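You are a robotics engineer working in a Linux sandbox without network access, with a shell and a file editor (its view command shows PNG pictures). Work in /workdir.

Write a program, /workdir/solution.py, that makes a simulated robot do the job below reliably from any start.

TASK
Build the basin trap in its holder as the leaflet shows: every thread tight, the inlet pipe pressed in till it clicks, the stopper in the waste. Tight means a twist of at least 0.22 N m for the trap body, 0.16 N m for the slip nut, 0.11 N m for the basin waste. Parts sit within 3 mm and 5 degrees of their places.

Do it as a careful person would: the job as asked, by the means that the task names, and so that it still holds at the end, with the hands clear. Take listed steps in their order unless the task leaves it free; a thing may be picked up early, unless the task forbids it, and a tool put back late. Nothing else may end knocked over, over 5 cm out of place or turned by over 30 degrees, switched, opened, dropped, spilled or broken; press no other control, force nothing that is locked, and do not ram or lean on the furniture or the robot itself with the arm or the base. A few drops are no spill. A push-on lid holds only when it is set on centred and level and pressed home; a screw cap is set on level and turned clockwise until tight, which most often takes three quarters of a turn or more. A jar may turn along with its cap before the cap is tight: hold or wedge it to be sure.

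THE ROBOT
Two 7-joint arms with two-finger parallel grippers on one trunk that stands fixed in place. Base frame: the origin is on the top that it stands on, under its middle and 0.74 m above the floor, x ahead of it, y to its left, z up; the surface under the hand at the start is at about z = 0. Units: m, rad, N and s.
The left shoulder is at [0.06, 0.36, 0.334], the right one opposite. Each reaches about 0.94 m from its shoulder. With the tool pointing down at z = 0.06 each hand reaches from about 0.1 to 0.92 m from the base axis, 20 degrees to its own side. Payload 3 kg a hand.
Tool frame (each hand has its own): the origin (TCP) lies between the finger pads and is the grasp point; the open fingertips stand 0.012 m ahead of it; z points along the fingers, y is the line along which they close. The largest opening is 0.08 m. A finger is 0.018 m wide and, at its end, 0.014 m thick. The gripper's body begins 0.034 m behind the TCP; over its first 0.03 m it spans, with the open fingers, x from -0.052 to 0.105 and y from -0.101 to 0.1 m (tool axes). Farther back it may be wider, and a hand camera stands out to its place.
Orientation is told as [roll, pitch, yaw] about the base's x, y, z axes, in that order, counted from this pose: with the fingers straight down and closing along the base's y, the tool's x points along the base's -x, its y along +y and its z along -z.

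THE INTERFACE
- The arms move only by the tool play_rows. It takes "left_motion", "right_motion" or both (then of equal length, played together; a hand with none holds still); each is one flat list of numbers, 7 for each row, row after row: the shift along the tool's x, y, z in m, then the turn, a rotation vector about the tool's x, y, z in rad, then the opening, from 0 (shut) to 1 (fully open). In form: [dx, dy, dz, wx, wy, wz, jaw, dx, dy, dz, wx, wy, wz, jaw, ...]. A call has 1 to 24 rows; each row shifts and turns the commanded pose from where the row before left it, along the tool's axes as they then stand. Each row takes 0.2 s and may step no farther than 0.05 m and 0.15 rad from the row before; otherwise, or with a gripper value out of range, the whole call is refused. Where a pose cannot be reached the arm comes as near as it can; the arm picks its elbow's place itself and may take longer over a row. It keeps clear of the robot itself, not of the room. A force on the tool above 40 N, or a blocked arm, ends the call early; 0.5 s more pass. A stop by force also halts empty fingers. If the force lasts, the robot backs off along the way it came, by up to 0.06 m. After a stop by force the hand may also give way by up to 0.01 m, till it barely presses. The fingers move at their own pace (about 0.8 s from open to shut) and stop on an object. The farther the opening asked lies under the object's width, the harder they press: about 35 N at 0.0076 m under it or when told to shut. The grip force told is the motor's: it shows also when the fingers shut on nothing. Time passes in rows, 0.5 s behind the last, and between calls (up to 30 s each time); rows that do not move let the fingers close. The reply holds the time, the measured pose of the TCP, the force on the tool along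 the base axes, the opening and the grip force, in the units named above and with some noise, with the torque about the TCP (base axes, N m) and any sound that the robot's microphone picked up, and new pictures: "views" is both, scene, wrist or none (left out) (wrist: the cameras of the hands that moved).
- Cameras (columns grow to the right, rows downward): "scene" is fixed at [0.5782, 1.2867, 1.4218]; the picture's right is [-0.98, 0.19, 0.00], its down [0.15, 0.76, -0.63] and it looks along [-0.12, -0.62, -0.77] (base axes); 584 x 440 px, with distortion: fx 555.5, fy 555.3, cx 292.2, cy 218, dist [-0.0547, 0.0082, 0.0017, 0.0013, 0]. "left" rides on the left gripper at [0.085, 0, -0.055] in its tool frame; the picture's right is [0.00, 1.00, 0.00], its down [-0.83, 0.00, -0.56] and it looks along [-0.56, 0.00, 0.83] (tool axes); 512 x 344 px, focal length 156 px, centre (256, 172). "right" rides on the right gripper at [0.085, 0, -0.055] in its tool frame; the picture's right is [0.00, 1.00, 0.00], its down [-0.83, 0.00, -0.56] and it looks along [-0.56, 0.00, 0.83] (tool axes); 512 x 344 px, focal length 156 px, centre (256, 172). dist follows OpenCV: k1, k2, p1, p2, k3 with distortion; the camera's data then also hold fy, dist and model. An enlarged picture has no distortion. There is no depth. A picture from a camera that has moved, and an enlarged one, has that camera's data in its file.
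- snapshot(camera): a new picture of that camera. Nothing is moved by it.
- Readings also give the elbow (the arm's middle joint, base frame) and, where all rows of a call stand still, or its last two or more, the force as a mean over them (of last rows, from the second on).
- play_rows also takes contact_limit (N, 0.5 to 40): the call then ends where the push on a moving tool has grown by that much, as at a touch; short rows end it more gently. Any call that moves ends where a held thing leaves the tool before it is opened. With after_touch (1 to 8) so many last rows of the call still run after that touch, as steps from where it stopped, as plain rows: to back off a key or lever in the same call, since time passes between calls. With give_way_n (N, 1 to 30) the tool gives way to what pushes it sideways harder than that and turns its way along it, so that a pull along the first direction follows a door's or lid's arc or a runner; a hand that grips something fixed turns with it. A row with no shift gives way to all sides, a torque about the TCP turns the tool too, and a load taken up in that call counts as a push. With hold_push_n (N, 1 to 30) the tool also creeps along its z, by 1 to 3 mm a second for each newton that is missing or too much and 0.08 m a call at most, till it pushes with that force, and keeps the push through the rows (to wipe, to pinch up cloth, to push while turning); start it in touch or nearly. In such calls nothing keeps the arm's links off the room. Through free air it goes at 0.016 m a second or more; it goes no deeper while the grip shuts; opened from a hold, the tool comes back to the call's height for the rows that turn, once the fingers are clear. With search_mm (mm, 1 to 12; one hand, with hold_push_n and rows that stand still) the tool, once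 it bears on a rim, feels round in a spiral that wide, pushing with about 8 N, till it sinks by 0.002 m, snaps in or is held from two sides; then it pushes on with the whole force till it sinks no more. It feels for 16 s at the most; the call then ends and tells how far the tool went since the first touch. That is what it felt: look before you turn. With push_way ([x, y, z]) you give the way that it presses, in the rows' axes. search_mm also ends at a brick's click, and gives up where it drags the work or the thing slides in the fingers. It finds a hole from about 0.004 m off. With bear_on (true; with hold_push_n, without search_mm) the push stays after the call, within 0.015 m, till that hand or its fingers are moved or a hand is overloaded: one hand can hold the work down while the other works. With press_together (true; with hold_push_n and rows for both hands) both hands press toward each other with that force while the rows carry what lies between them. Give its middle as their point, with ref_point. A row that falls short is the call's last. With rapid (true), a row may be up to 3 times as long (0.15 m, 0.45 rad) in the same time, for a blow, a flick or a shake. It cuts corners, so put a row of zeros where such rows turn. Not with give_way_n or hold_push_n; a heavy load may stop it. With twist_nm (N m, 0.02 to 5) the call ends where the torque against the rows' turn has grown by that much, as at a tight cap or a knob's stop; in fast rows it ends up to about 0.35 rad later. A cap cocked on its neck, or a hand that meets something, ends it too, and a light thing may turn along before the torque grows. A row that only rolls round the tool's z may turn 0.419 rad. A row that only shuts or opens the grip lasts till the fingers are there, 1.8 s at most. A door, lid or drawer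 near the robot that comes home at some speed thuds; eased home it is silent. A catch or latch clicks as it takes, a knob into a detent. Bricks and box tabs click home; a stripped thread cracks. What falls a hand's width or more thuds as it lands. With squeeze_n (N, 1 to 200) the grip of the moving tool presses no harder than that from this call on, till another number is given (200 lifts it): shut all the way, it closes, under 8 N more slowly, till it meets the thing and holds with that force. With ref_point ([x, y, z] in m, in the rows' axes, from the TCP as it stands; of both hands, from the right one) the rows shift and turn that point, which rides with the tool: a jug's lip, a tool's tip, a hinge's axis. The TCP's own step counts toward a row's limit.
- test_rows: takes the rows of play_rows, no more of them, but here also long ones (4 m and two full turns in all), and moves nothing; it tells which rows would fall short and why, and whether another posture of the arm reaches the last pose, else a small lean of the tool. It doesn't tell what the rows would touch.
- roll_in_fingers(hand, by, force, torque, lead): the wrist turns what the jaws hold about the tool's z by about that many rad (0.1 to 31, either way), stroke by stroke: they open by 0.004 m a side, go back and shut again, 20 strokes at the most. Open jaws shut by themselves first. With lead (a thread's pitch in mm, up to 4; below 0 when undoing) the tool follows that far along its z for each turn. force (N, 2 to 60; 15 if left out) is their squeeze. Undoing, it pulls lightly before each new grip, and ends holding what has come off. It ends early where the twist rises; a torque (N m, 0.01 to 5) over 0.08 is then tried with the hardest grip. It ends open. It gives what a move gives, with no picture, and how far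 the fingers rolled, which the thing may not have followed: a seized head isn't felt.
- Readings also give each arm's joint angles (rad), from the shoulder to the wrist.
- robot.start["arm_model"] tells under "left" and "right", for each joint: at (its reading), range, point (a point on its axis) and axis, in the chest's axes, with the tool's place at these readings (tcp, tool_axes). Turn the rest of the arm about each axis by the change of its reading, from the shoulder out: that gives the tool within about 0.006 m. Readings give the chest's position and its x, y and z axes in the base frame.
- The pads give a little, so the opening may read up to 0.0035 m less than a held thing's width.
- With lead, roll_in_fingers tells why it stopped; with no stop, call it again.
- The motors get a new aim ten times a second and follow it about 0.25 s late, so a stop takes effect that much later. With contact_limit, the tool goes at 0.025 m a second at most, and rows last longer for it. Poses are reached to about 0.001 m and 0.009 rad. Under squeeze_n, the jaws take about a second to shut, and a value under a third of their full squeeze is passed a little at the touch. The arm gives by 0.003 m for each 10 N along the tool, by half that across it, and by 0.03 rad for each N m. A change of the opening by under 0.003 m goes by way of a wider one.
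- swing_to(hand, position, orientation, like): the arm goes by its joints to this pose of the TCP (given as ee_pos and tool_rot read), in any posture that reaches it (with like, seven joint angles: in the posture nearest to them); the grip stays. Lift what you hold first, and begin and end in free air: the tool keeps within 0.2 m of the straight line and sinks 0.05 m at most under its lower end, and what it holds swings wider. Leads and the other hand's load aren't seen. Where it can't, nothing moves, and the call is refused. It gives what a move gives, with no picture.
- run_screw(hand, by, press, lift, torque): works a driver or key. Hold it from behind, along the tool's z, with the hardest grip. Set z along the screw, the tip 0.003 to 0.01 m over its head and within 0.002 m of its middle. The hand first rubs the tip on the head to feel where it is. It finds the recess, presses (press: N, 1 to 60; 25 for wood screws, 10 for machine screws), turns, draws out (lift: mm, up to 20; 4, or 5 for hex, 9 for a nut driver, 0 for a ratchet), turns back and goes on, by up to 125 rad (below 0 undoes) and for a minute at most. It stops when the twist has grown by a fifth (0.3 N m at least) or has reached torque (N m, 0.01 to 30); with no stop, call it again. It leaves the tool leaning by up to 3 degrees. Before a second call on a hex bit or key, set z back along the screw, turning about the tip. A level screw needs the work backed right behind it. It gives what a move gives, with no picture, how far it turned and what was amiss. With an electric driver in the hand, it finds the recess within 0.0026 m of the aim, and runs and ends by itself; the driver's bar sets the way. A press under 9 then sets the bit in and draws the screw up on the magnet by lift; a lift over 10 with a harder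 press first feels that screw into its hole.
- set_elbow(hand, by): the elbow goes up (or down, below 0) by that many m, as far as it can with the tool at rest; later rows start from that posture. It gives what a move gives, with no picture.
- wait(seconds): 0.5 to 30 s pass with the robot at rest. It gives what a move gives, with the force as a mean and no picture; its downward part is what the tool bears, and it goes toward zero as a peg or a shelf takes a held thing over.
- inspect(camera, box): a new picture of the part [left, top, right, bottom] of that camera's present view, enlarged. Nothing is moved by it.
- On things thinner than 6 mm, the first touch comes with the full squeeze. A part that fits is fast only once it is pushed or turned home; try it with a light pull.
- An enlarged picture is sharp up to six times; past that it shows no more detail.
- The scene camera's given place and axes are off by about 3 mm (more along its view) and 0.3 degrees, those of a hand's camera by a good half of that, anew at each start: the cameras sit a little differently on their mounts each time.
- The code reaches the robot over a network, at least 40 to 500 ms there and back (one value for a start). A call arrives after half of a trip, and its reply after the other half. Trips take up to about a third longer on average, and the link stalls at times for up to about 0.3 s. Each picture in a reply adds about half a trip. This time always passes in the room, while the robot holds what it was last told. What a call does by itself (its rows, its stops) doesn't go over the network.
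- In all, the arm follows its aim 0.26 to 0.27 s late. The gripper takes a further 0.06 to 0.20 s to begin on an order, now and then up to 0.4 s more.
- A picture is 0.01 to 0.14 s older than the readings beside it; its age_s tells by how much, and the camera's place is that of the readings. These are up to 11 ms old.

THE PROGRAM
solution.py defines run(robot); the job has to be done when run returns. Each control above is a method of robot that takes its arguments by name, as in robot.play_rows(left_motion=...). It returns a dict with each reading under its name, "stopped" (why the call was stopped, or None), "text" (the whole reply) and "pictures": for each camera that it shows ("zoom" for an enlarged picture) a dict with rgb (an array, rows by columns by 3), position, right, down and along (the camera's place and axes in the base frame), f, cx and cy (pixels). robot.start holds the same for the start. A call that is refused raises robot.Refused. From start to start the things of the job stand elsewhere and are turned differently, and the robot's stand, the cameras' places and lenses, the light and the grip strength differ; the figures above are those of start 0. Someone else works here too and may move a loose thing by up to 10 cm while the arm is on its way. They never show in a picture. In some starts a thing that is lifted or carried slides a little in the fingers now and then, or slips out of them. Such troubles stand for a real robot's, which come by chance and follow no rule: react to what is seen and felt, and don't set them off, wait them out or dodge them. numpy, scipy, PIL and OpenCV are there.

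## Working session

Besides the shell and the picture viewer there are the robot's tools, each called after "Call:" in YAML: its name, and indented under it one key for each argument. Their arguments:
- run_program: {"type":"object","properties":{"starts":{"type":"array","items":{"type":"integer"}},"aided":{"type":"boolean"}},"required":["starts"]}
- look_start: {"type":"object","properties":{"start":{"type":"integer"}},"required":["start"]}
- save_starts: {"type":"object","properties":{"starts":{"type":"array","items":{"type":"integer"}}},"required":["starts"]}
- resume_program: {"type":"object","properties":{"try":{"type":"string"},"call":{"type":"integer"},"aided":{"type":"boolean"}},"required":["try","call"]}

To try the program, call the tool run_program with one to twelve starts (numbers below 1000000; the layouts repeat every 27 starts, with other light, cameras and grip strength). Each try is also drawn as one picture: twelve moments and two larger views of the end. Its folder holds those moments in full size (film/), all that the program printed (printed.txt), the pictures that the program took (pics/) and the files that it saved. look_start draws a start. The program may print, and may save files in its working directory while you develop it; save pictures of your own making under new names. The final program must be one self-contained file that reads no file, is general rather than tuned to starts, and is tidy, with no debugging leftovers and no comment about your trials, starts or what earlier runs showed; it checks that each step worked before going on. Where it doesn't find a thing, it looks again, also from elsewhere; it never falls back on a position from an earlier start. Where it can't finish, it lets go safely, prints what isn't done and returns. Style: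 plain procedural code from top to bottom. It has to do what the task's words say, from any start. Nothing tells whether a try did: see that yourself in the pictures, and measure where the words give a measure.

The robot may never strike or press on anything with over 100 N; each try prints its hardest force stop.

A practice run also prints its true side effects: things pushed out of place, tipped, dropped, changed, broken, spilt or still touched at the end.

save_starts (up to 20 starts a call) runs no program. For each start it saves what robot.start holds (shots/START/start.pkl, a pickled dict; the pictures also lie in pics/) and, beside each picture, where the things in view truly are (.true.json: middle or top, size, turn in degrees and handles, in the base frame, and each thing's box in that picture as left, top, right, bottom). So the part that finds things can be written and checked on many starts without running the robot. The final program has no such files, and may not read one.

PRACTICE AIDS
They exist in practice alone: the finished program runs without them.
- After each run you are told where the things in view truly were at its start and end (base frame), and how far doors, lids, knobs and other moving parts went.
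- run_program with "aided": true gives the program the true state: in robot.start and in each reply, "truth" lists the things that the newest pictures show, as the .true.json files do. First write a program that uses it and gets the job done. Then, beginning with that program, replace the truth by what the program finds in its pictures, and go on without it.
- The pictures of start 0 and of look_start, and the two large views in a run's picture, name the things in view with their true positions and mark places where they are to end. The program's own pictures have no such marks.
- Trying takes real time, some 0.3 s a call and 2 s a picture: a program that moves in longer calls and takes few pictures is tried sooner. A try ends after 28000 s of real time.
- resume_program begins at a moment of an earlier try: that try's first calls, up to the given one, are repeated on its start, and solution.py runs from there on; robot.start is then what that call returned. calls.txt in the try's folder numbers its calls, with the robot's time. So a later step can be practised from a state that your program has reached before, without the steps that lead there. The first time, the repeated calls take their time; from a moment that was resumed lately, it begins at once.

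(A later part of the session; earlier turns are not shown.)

View /workdir/tmp/a.png

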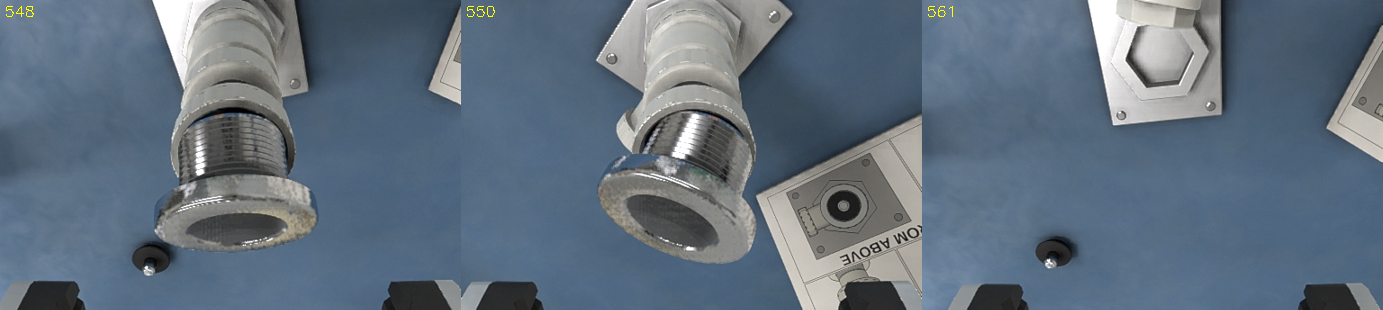

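```bash
cd /workdir && ls && ls tmp | head -80 && wc -l src/*.py && cat mk.sh
```

```text
contact.py
dev.py
devlib.py
ex1.py
ex2.py
ex3.py
ex4.py
ex5.py
exhead.py
exp_drop.py
exp_trap.py
harness.py
lg.sh
mk.sh
mock.py
mont.py
pics
rep.sh
runs
shots
solution.py
src
start0
sub.py
tmp
vr.py
vw.py
a.png
a0.png
all.py
alt.py
b.png
before.txt
d1.py
d2.py
d3.py
d4.py
d45.py
d46.py
d47.py
dbg.py
e1.py
e10.py
e11.py
e12.py
e2.py
e3.py
e4.py
e5.py
e6.py
e7.py
e8.py
e9.py
ed.py
exp.py
exp_head.py
exp_old.py
f1.py
f2.py
f3.py
f4.py
f5.py
f6.py
fall.py
fall2.py
final_040.py
final_048.py
geo.py
geo1.py
geo10.png
geo2.py
geo9.png
h.py
holders.json
holders_all.json
m.png
m.py
m1.txt
m2.txt
nud.py
o1
o1.txt
o2
o2.txt
ov.py
probe.txt
rect.py
resume.txt
rings.py
rows.pkl
s.py
sil.py
sil2.py
sil3.py
src_037
src_039
src_042
src_048
src_057
src_old
st.py
st2.py
st3.py
state_A.pkl
state_B.pkl
state_C.pkl
state_D.pkl
    27 src/00_head.py
    87 src/10_parts.py
   184 src/20_kin.py
   169 src/30_move.py
    98 src/40_see.py
   335 src/45_fit.py
   233 src/47_find.py
   301 src/50_plan.py
   229 src/60_look.py
   512 src/70_work.py
  2175 total
#!/bin/bash
# mk.sh [state.pkl] -> dev solution ; mk.sh final -> plain solution
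cd /workdir
if [ "$1" = final ]; then cat src/*.py > solution.py; else echo -n "$1" > tmp/resume.txt; cat src/*.py harness.py > solution.py; fi
python3 -c "import ast;ast.parse(open('solution.py').read())"
```

```bash
cd /workdir && cat src/00_head.py src/10_parts.py src/20_kin.py src/30_move.py
```

```text
"""Build the basin trap in its holder, part by part in the leaflet's order.

The hand cameras find the parts on the table and measure each one again before it is gripped, in the fingers and on
the trap. Threads are turned to a set twist, and the inlet pipe is pressed till it clicks. Units: m, rad, N.
"""
import cv2
import numpy as np
from scipy.spatial.transform import Rotation as Rot

HANDS = ('left', 'right')
UP = np.array([0., 0., 1.])
TOOL_DOWN = np.diag([-1., 1., -1.])
FULL_OPENING, FINGERTIP, FINGER_WIDTH = 0.08, 0.012, 0.018
# The turns of the tool about the vertical, and its leans about the closing line, among which plans choose.
YAWS, LEANS = np.radians(np.arange(0, 360, 15)), (0, 0.3, -0.3, 0.6, -0.6, -0.8, 0.85, 1.0, 1.25)

# What the program knows at the moment: the robot, its last readings and the things on the table.
S = {}


class Trouble(Exception):
    """A step went wrong in a way that the step itself cannot mend."""


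class Missing(Trouble):
    """A part is not where it was held or put."""

# ---------------------------------------------------------------- the things of the job

def shape(colour, outline, rims):
    """A turned part: its section as (radius, height) in mm, and which corners of it show as sharp circles.

    From the section follow the tilt at which the part tips over, and the tilts at which it can lie on the table.
    """
    outline = np.array(outline, float) / 1000
    hull = outline[cv2.convexHull(np.float32(outline), returnPoints=False)[:, 0]]
    sides = [side for side in np.roll(hull, -1, 0) - hull if side[1] > 0.012]
    return dict(colour=colour, outline=outline, rims=outline[rims], hull=hull, radius=outline[:, 0].max(),
                height=outline[:, 1].max(), tipping=np.arctan2(outline[1, 0], outline[:, 1].mean()),
                lying=[np.arctan2(rise, out) for out, rise in sides])


def foot_height(name, axes):
    """How high the middle of a part's foot is when the part rests on the table with these axes."""
    radii, heights = PARTS[name]['hull'].T
    return (radii * np.hypot(*axes[:2, 2]) - heights * axes[2, 2]).max()


PARTS = {
    'trap cup': shape('pale', [(0, 0), (22.5, 0), (22.5, 14), (28.95, 14.2), (29.1, 40.3), (24, 40.3), (25, 52),
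                               (21, 52), (20.3, 51), (20.3, 14), (0, 14)], [3, 4, 6, 7]),
    'hair catcher': shape('teal', [(0, 0), (19.85, 0), (20, 52), (17.7, 52), (17.5, 2), (0, 2)], [1, 2, 3]),
    'cup seal': shape('black', [(26.2, 0), (28.85, 0), (29.1, 4), (25.75, 4)], [0, 1, 2, 3]),
    'trap body': shape('pale', [(25, 0), (29.55, 0), (29.5, 12), (26, 12), (26, 60), (24, 62), (18.5, 62), (19, 74),
                                (16.7, 74), (16.3, 60), (22, 60)], [1, 7, 8]),
    'dip pipe': shape('pale', [(13.5, 0), (15.75, 0), (16, 90), (19.4, 90), (19.4, 91.85), (16, 92), (16.05, 110),
                               (13.5, 110)], [1, 4, 6, 7]),
    'neck seal': shape('red', [(17.3, 0), (19.25, 0), (19.55, 6), (16.5, 6)], [0, 1, 2, 3]),
    'slip nut': shape('pale', [(20, 0), (24.7, 0), (24.7, 22.3), (23, 24), (16.65, 24), (16.8, 20.3), (20, 20.3)],
                      [1, 2, 4, 5]),
    'inlet pipe': shape('pale', [(10.4, 0), (12.55, 0), (13, 15), (16, 15), (16, 32), (25.1, 32.5), (25.1, 48),
                                 (22.15, 48), (21.2, 47), (21.2, 35), (10.45, 35)], [1, 5, 6, 7, 10]),
    'waste washer': shape('blue', [(14.6, 0), (20.05, 0), (20.35, 4), (14.1, 4)], [0, 1, 2, 3]),
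    'basin waste': shape('chrome', [(17, 0), (20.15, 0), (20.5, 29), (29.25, 29.1), (29.3, 35.9), (28, 37), (18, 37),
                                    (17, 36)], [1, 3, 4, 6]),
    'waste stopper': shape('black', [(0, 0), (16.5, 0), (16.5, 8), (21.15, 8.3), (21.15, 10.6), (20, 12.4), (7, 12.5),
                                     (7, 26.2), (5, 28.5), (0, 28.5)], [3, 5, 8]),
}
SEALS = ('cup seal', 'neck seal', 'waste washer')
SOFT_SEALS, SQUASHED = SEALS[:2], 0.465
# The rim on which a ring may hang: its height and radius, where a finger presses and how far it wipes outward.
RIMS = {'cup seal': (0.062, 0.024, 0.031, 0.007), 'neck seal': (0.1496, 0.0145, 0.014, 0.007),
        'waste washer': (0.1826, 0.023, 0.027, -0.007)}
# How far from the length of the board the fingers may close on a seal without meeting the rib under it.
ASLANT = {'cup seal': 0.72, 'neck seal': 0.5, 'waste washer': 0.95}
HEX_FOOT = 0.0222
# The outlet of the trap body: its height, and its pipe and its ring as (from, to, radius) along the body's x.
OUTLET_HEIGHT, OUTLET = 0.0373, np.array([(0.026, 0.0442, 0.0157), (0.0442, 0.056, 0.0194)])
HOLDER_PLATE = (0.0602, 0.05, 0.0095)
HOLDER_HEXAGONS, HOLDER_TOP = (0.0237, 0.0342), 0.02245
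BOARD, RIB_TOP = (0.11, 0.038, 0.01), 0.018
LEAFLET_WIDTH, LEAFLET_DEPTH, LEAFLET_HEIGHT, LEAFLET_LEAN = 0.42, 0.195, 0.265, 0.125

# The tilt beyond which a part on the trap counts as tipped over.
STEEP = 0.35
TABLE_COLOUR = np.array([52., 73., 97.])
THREAD_PITCH, TURN_TO_TIGHT = 0.0024, np.radians(734)
# Where the second hand holds the inlet pipe, and how far the first can turn the waste above it at a time.
STEADY_HEIGHT, STROKE = 0.155, 1.1


def step(grip, width, squeeze, seat, run=0.0, twist=0.0):
    """A step of the leaflet; lengths are given in mm.

    The part is gripped at a height over its foot, where the fingers read the width.
    Its foot ends at the seat's height; a threaded part is set on higher by its run and turned to the twist (N m).
    """
    return dict(grip=grip / 1000, width=width / 1000, squeeze=squeeze, seat=seat / 1000, rest=(seat + run) / 1000,
                twist=twist)


STEPS = {
    'trap cup': step(36, 56.5, 30, 10),
    'hair catcher': step(52, 39.1, 20, 23.9),
    'cup seal': step(10.5, 26.6, 10, 50),
    'trap body': step(76, 39, 30, 54, run=4.8, twist=0.31),
    'dip pipe': step(106, 31.5, 25, 39.6),
    'neck seal': step(10.5, 18.2, 10, 131.6),
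    'slip nut': step(15, 49.4, 25, 118.1, run=6.3, twist=0.23),
    'inlet pipe': step(40, 49.4, 30, 134.6),
    'waste washer': step(11, 40, 10, 169.5),
    'basin waste': step(36, 57.1, 30, 173, run=5.8, twist=0.2),
    'waste stopper': step(27, 13, 25, 202),
}
# ---------------------------------------------------------------- geometry of the robot

# Balls that fill the right arm (the left is its mirror image): link, place from the shoulder at zero angles, radius.
LINK_BALLS = np.array([
    [1, 0, 0, -.17, .06], [1, 0, -.01, -.11, .062], [1, 0, -.045, -.055, .06], [1, 0, -.07, 0, .062],
    [2, 0, 0, 0, .06], [2, 0, .07, 0, .062], [2, 0, .045, .055, .06], [2, 0, .01, .11, .062], [2, 0, 0, .17, .06],
    [3, 0, 0, .22, .058], [3, .035, .03, .27, .056], [3, .0825, .055, .316, .058],
    [4, .0825, -.055, .316, .058], [4, .04, -.03, .365, .056], [4, 0, 0, .415, .058],
    [5, 0, 0, .47, .058], [5, 0, .04, .525, .052], [5, 0, .072, .585, .042], [5, 0, .085, .64, .042],
    [5, 0, .075, .7, .056], [6, 0, 0, .7, .054], [6, -.045, 0, .695, .05], [6, -.088, 0, .66, .05],
    [6, -.088, 0, .715, .047], [7, -.088, 0, .76, .046], [7, -.088, 0, .79, .046]])
# Balls that fill the gripper's body and its camera, in the tool frame.
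HAND_BALLS = np.array(
    [[0, y, -.058, .025] for y in np.linspace(-.075, .075, 7)]
    + [[0, y, -.088, .031] for y in np.linspace(-.072, .072, 5)]
    + [[0, y, z, r] for y, z, r in ((-.088, -.048, .016), (.088, -.048, .016), (-.06, -.125, .03), (.06, -.125, .03))]
    + [[-.036, y, z, .02] for y in (-.014, .014) for z in (-.058, -.08)]
    + [[.09, 0, -.062, .022], [.06, 0, -.08, .014]])
# Balls that fill the feet of both arms and the mast between them, in the base frame.
STAND_BALLS = np.array(
    [[x, side * .36 + y, z, r] for side in (1, -1)
     for x, y, z, r in ((.06, 0, .03, .072), (.06, 0, .1, .066), (-.02, 0, .05, .084), (.01, .06, .01, .034),
                        (.01, -.06, .01, .034), (.06, 0, .18, .064))]
    + [[0, 0, .025, .056], [0, 0, .07, .042]]
    + [[x, y, .1, .018] for x in (-.09, -.05, .02, .045, .068) for y in (-.014, .014)]
    + [[-.226 * (z - .11), 0, z, .028] for z in np.arange(.13, 1.1, .04)])
SHOULDERS = np.array([[.06, .36, .33], [.06, -.36, .33]])
# The robot's own control keeps an arm out of a cylinder round each foot (radius, top), and this far from the other.
FOOT_GUARD, ARM_GAP = (0.108, 0.19), 0.024


def unit(v):
    return v / np.linalg.norm(v, axis=-1, keepdims=True)


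def heading(angle):
    return np.stack([np.cos(angle), np.sin(angle), 0 * angle], -1)


def bearing(vector):
    return np.arctan2(vector[..., 1], vector[..., 0])


def wrap(angle, period=2 * np.pi):
    return (angle + period / 2) % period - period / 2


def turned(vector):
    return Rot.from_rotvec(vector).as_matrix()


def tool_axes(yaw, pitch=0.0, roll=0.0):
    """Tool axes for the angles as the robot tells them."""
    return Rot.from_euler('xyz', np.stack(np.broadcast_arrays(roll, pitch, yaw), -1)).as_matrix() @ TOOL_DOWN


def tool_angles(axes):
    return Rot.from_matrix(axes @ TOOL_DOWN).as_euler('xyz')


def load_arm(start, hand):
    """The arm's joints and tool in the base frame with all angles at zero."""
    model = start['arm_model'][hand]
    turn, shift, points, axes = np.eye(3), np.array(start['chest position'], float), [], []
    for point, axis, angle in zip(np.array(model['point']), unit(np.array(model['axis'])), model['at']):
        points.append(turn @ point + shift)
        axes.append(turn @ axis)
        back = turned(-angle * axis)
        shift, turn = shift + turn @ (point - back @ point), turn @ back
    mirror = [1, -1 if hand == 'left' else 1, 1]
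    return dict(points=np.array(points), axes=np.array(axes), range=np.array(model['range']),
                cross=np.array([np.cross(np.eye(3), axis) for axis in axes]),
                tcp=turn @ model['tcp'] + shift, tool=turn @ np.array(model['tool_axes']).T,
                balls=LINK_BALLS[:, 1:4] * mirror + points[0])


def forward(hand, q):
    """For rows of joint angles: the TCP, the tool axes, and each link's turn and shift."""
    arm, q = S['arm'][hand], np.atleast_2d(q)
    turn, shift, turns, shifts = np.eye(3)[None], np.zeros((1, 3)), [], []
    for i, (k, point) in enumerate(zip(arm['cross'], arm['points'])):
        angle = q[:, i, None, None]
        step = np.eye(3) + np.sin(angle) * k + (1 - np.cos(angle)) * (k @ k)
        shift, turn = shift + (turn @ (point - step @ point)[..., None])[..., 0], turn @ step
        turns.append(turn)
        shifts.append(shift)
    return turn @ arm['tcp'] + shift, turn @ arm['tool'], np.stack(turns, 1), np.stack(shifts, 1)


def inverse(hand, place, axes, q, rounds=30, margin=0.05):
    """Joint angles near the rows of q that reach the poses, and which of them do."""
    arm, q = S['arm'][hand], np.array(np.atleast_2d(q), float)
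    low, high = arm['range'][:, 0] + margin, arm['range'][:, 1] - margin
    for left in range(rounds, -1, -1):
        q = np.clip(q, low, high)
        tcp, tool, turns, shifts = forward(hand, q)
        error = np.hstack([place - tcp, 0.3 * Rot.from_matrix(axes @ tool.transpose(0, 2, 1)).as_rotvec()])
        done = np.linalg.norm(error, axis=1) < 5e-4
        if left == 0 or done.all():
            return q, done
        axis = np.einsum('nkij,kj->nki', turns, arm['axes'])
        lever = tcp[:, None] - np.einsum('nkij,kj->nki', turns, arm['points']) - shifts
        jacobian = np.concatenate([np.cross(axis, lever), 0.3 * axis], 2)
        for _ in range(2):
            square = jacobian.transpose(0, 2, 1) @ jacobian + 4e-4 * np.eye(6)
            step = (jacobian @ np.linalg.solve(square, error[..., None]))[..., 0]
            jacobian = jacobian * ~((q <= low) & (step < 0) | (q >= high) & (step > 0))[..., None]
        q = q + step * np.minimum(1, 0.5 / (np.abs(step).max(1, keepdims=True) + 1e-9))


def postures(hand, place, axes, tries=6):
    """Several elbow-up postures for each pose: the index of the pose and the joint angles."""
    arm, side = S['arm'][hand], -1 if hand == 'left' else 1
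    axes = axes.reshape(-1, 3, 3)
    index = np.repeat(np.arange(len(axes)), tries)
    place, axes = np.broadcast_to(place, (len(axes), 3))[index], axes[index]
    wrist = place - 0.2 * axes[:, :, 2] - arm['points'][0]
    swing, reach, yaw = bearing(wrist), np.hypot(wrist[:, 0], wrist[:, 1]), bearing(axes[:, :, 1]) - np.pi / 2
    middle = arm['range'][6].mean()
    q = np.tile([0., 0., 0., 0., 0., 1., 0.], (len(index), 1))
    q[:, 0], q[:, 1], q[:, 3] = side * swing, 2.2 * reach - 0.9, 3.6 - 3 * reach
    q[:, 6] = middle + wrap(side * (swing - yaw) - middle)
    scatter = S['random'].normal(size=q.shape) * [.7, .5, .7, .1, .7, .3, .5]
    scatter[::tries] = 0
    q, done = inverse(hand, place, axes, q + scatter)
    return index[done], q[done]


def awkwardness(hand, q):
    """How far postures are from an upright elbow with room left in every joint."""
    limits = S['arm'][hand]['range']
    room = np.minimum(q - limits[:, 0], limits[:, 1] - q)
    elbow = robot_balls(hand, q, 0)[0][:, 11:13, 2].mean(1)
    return (0.25 * (q[:, 2] ** 2 + q[:, 4] ** 2) + 12 * (np.maximum(0.3 - room, 0) ** 2).sum(1)
            + 8 * np.maximum(0.5 - elbow, 0) + 3 * np.maximum(0.95 - q[:, 3], 0))


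def robot_balls(hand, q, opening, load=()):
    """Middles and radii of the balls that fill an arm, its gripper, its fingers and its load."""
    tcp, tool, turns, shifts = forward(hand, q)
    link = LINK_BALLS[:, 0].astype(int) - 1
    fingers = [[0, side * (opening / 2 + y), z, r] for side in (1, -1)
               for y, z, r in ((.006, .001, .011), (.012, -.02, .014))]
    local = np.vstack([HAND_BALLS, fingers, *load])
    middles = np.concatenate([np.einsum('nbij,bj->nbi', turns[:, link], S['arm'][hand]['balls']) + shifts[:, link],
                              np.einsum('nij,bj->nbi', tool, local[:, :3]) + tcp[:, None]], 1)
    return middles, np.concatenate([LINK_BALLS[:, 4], local[:, 3]])


def ball_gap(middles, radii, others, other_radii):
    """The least gap, for each row, between two sets of balls."""
    square = ((middles ** 2).sum(-1)[..., None] + (others ** 2).sum(-1)[..., None, :]
              - 2 * middles @ np.swapaxes(others, -1, -2))
    return (np.sqrt(np.maximum(square, 0)) - radii[:, None] - other_radii).min((1, 2))


def cylinder_gap(middles, radii, x, y, radius, top):
    """The least gap, for each row, between balls and an upright cylinder."""
    out, over = np.hypot(middles[..., 0] - x, middles[..., 1] - y) - radius, middles[..., 2] - top
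    return (np.hypot(np.maximum(out, 0), np.maximum(over, 0)) + np.minimum(np.maximum(out, over), 0) - radii).min(1)


def clearance(hand, q, opening, load=(), skip=(), alone=False):
    """The least gap, for each posture, to the robot itself, the room and the things not in skip."""
    middles, radii = robot_balls(hand, q, opening, load)
    body, other = slice(len(LINK_BALLS), len(LINK_BALLS) + len(HAND_BALLS)), other_hand(hand)
    theirs, their_radii = robot_balls(other, joints(other), FULL_OPENING, S['load'][other])
    if alone:
        theirs, their_radii = SHOULDERS[None, [HANDS.index(other)]], np.array([0.058])
    gaps = [2 * (ball_gap(middles, radii, theirs[0], their_radii) - ARM_GAP),
            ball_gap(middles[:, 19:], radii[19:], middles[:, :9], radii[:9]) - 0.01,
            2 * ((middles[:, 9:body.stop, 2] - radii[9:body.stop]).min(1) - 0.005)]
    gaps += [3 * (np.abs(middles[:, body] - barred).max((1, 2)) - 0.012) for barred in S['barred']]
    middles, radii = middles[:, 9:], radii[9:]
    gaps.append(ball_gap(middles, radii, STAND_BALLS[:, :3], STAND_BALLS[:, 3]) - 0.005)
    gaps += [3 * cylinder_gap(middles, radii, x, y, *FOOT_GUARD) for x, y, _ in SHOULDERS]
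    gaps += [cylinder_gap(middles, radii, *cylinder) for name, cylinder in obstacles() if name not in skip]
    gaps += [((middles @ planes[:, :3].T - planes[:, 3]).max(-1) - radii).min(1) for planes in S['solids'].values()]
    return np.min(gaps, 0)


def other_hand(hand):
    return HANDS[1 - HANDS.index(hand)]

# ---------------------------------------------------------------- moving

def call(control, **arguments):
    """Use a control of the robot and keep its readings."""
    reply = getattr(S['robot'], control)(**arguments)
    if 'left_ee_pos' in reply:
        S['now'] = reply
    S['sounds'] += str(reply.get('heard', ''))
    if S['held'] and 'left the tool' in str(reply.get('stopped')):
        raise Missing('the %s slipped from the fingers' % S['held'])
    return reply


def joints(hand):
    return np.array(S['now'][hand + '_joint angles'])


def pose(hand):
    roll, pitch, yaw = S['now'][hand + '_tool_rot']
    return np.array(S['now'][hand + '_ee_pos']), tool_axes(yaw, pitch, roll)


def wrist_turn(hand):
    """The turn about the vertical that brings the last joint of a hand that points down to mid-range."""
    arm, q = S['arm'][hand], joints(hand)
    return (arm['range'][6].mean() - q[6]) * (forward(hand, q)[2][0, 6] @ arm['axes'][6])[2]


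def play(hand, steps, **options):
    """Play rows of six numbers with the grip as last told."""
    rows = [float(value) for step in steps for value in (*step, S['jaw'][hand])]
    return call('play_rows', **{hand + '_motion': rows}, **options)


def bar(place, axes):
    """Keep the plans of this step away from a pose that the robot would not take."""
    S['barred'].append(place + HAND_BALLS[:, :3] @ axes.T)


def shift(hand, offset, turn=(0, 0, 0), stride=0.03, **options):
    """Shift and turn the tool in a straight line; both are given along the base axes."""
    axes, offset = pose(hand)[1], np.array(offset, float)
    turn = axes.T @ turn
    count = int(max(1, np.ceil(np.linalg.norm(offset) / stride), np.ceil(np.linalg.norm(turn) / 0.14)))
    steps = [[*((axes @ turned(turn * i / count)).T @ offset / count), *(turn / count)] for i in range(count)]
    for first in range(0, count, 24):
        reply = play(hand, steps[first:first + 24], **options)
        if reply['stopped']:
            break
    return reply


def glide(hand, place, axes=None, **options):
    """Go to a pose in a straight line."""
    here, now = pose(hand)
    turn = np.zeros(3) if axes is None else Rot.from_matrix(axes @ now.T).as_rotvec()
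    return shift(hand, place - here, turn, **options)


def set_opening(hand, opening, **options):
    S['jaw'][hand] = float(np.clip(opening / FULL_OPENING, 0, 1))
    return play(hand, np.zeros((2, 6)), **options)


def way_is_free(hand, start, goal, need):
    """Whether the straight way by the joints keeps the gap needed, or near its ends as much as they have."""
    count = int(np.abs(goal - start).max() / 0.04) + 3
    way = np.linspace(start, goal, count)
    gap = clearance(hand, way, S['now'][hand + '_opening'], S['load'][hand])
    tcp = forward(hand, way)[0]
    least = np.minimum(gap[0] + 0.15 * np.linalg.norm(tcp - tcp[0], axis=1),
                       gap[-1] + 0.15 * np.linalg.norm(tcp - tcp[-1], axis=1)) - 0.003
    return (gap >= np.minimum(need, least)).all() and tcp[:, 2].min() > min(tcp[0, 2], tcp[-1, 2]) - 0.02


def stops_between(hand, start, goal):
    """Random raised postures near the straight way, and folded ones all round; the shortest detours first."""
    random = S['random']
    near = start + random.uniform(-0.1, 1.1, (150, 1)) * (goal - start) + random.normal(size=(150, 7)) * 0.15
    tcp, tool = forward(hand, near)[:2]
    tcp += random.normal(size=tcp.shape) * 0.06
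    tcp[:, 2] = np.maximum(tcp[:, 2], random.uniform(0.2, 0.48, len(tcp)))
    folded = start + random.uniform(-0.2, 1.2, (150, 1)) * (goal - start)
    folded[:, 1:6] = random.uniform([-1.4, -0.5, 1.5, -0.4, -0.4], [0.3, 0.5, 2.8, 0.4, 0.4], (150, 5))
    folded[:, 5] += np.pi - folded[:, 1] - folded[:, 3]
    limits = S['arm'][hand]['range']
    stops = np.clip(np.vstack([inverse(hand, tcp, tool, near)[0], folded]), limits[:, 0] + 0.1, limits[:, 1] - 0.1)
    return stops[np.argsort(np.linalg.norm(stops - start, axis=1) + np.linalg.norm(stops - goal, axis=1))]


def find_way(hand, goal):
    """Postures that lead to the goal through free air, found by growing ways from both ends till they meet."""
    start = joints(hand)
    for need in (0.035, 0.02, 0.008):
        if way_is_free(hand, start, goal, need):
            return [goal]
        stops, trees = stops_between(hand, start, goal), ([[start]], [[goal]])
        for stop in stops[clearance(hand, stops, S['now'][hand + '_opening'], S['load'][hand]) > need]:
            links = []
            for tree in trees:
                nearest = tree[:1] + sorted(tree[1:], key=lambda way: np.linalg.norm(way[-1] - stop))[:2]
                link = next((way for way in nearest if way_is_free(hand, way[-1], stop, need)), None)
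                if link:
                    tree.append(link + [stop])
                    links.append(link)
            if len(links) == 2:
                return links[0][1:] + [stop] + links[1][::-1]
    return None


def swing(hand, goal):
    """Swing into a near posture, or go the same way by rows if that is refused; gives what stopped the arm."""
    tcps, tools = forward(hand, np.linspace(joints(hand), goal, 5)[1:])[:2]
    try:
        return call('swing_to', hand=hand, position=tcps[-1].tolist(), orientation=tool_angles(tools[-1]).tolist(),
                    like=goal.tolist())['stopped']
    except S['robot'].Refused as refusal:
        for tcp, tool in zip(tcps, tools):
            if glide(hand, tcp, tool, contact_limit=8)['stopped'] or np.linalg.norm(pose(hand)[0] - tcp) > 0.006:
                bar(tcps[-1], tools[-1])
                return refusal


def travel(hand, goal):
    """Bring the arm into a posture, in swings short enough to keep to the planned way."""
    free = clearance(hand, goal, S['now'][hand + '_opening'], S['load'][hand])[0] > -0.002
    way = find_way(hand, goal) if free else None
    if way is None:
        bar(*(one[0] for one in forward(hand, goal)[:2]))
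        raise Trouble('no free way for the %s arm' % hand)
    for stop in way:
        start = joints(hand)
        count = int(np.ceil(max(np.abs(stop - start)[:6].max() / 0.6, abs(stop[6] - start[6]) / 1.5, 1e-3)))
        for q in np.linspace(start, stop, count + 1)[1:]:
            stopped = swing(hand, q)
            if stopped:
                raise Trouble('the %s arm was stopped: %s' % (hand, stopped))
    call('wait', seconds=0.5)


def approach(hand, place, axes, way=UP, touch=6):
    """Come up to a pose from the side that way points to, in stages and stopping at a touch; tells if it got there."""
    for distance in (0.02, 0.007, 0):
        if (pose(hand)[0] - place) @ way > distance + 0.003 or distance == 0:
            reply = glide(hand, place + distance * way, axes, contact_limit=touch)
            if 'out of reach' in reply['text'] and np.linalg.norm(pose(hand)[0] - place - distance * way) > 0.003:
                bar(place, axes)
                return False
            if reply['stopped']:
                return False
    return True


def settle(hand, place, within):
    """Bob over a place till the arm, which lands a little differently each time, stands that near to it."""
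    for slack in np.linspace(1, 3, 25):
        here, axes = pose(hand)
        if np.linalg.norm((place - here)[:2]) < within * slack and abs(place[2] - here[2]) < 0.001 * slack:
            break
        play(hand, [[*(axes.T @ offset), 0, 0, 0] for offset in (0.002 * UP, 0.6 * (place - here) - 0.002 * UP)])


def push_down(hand, force, rows=6, **options):
    """Let the tool creep down till it pushes with a force."""
    way = -pose(hand)[1][2]
    if way[2] < 0.999:
        options['push_way'] = way.tolist()
    return play(hand, np.zeros((rows, 6)), hold_push_n=force, **options)
```

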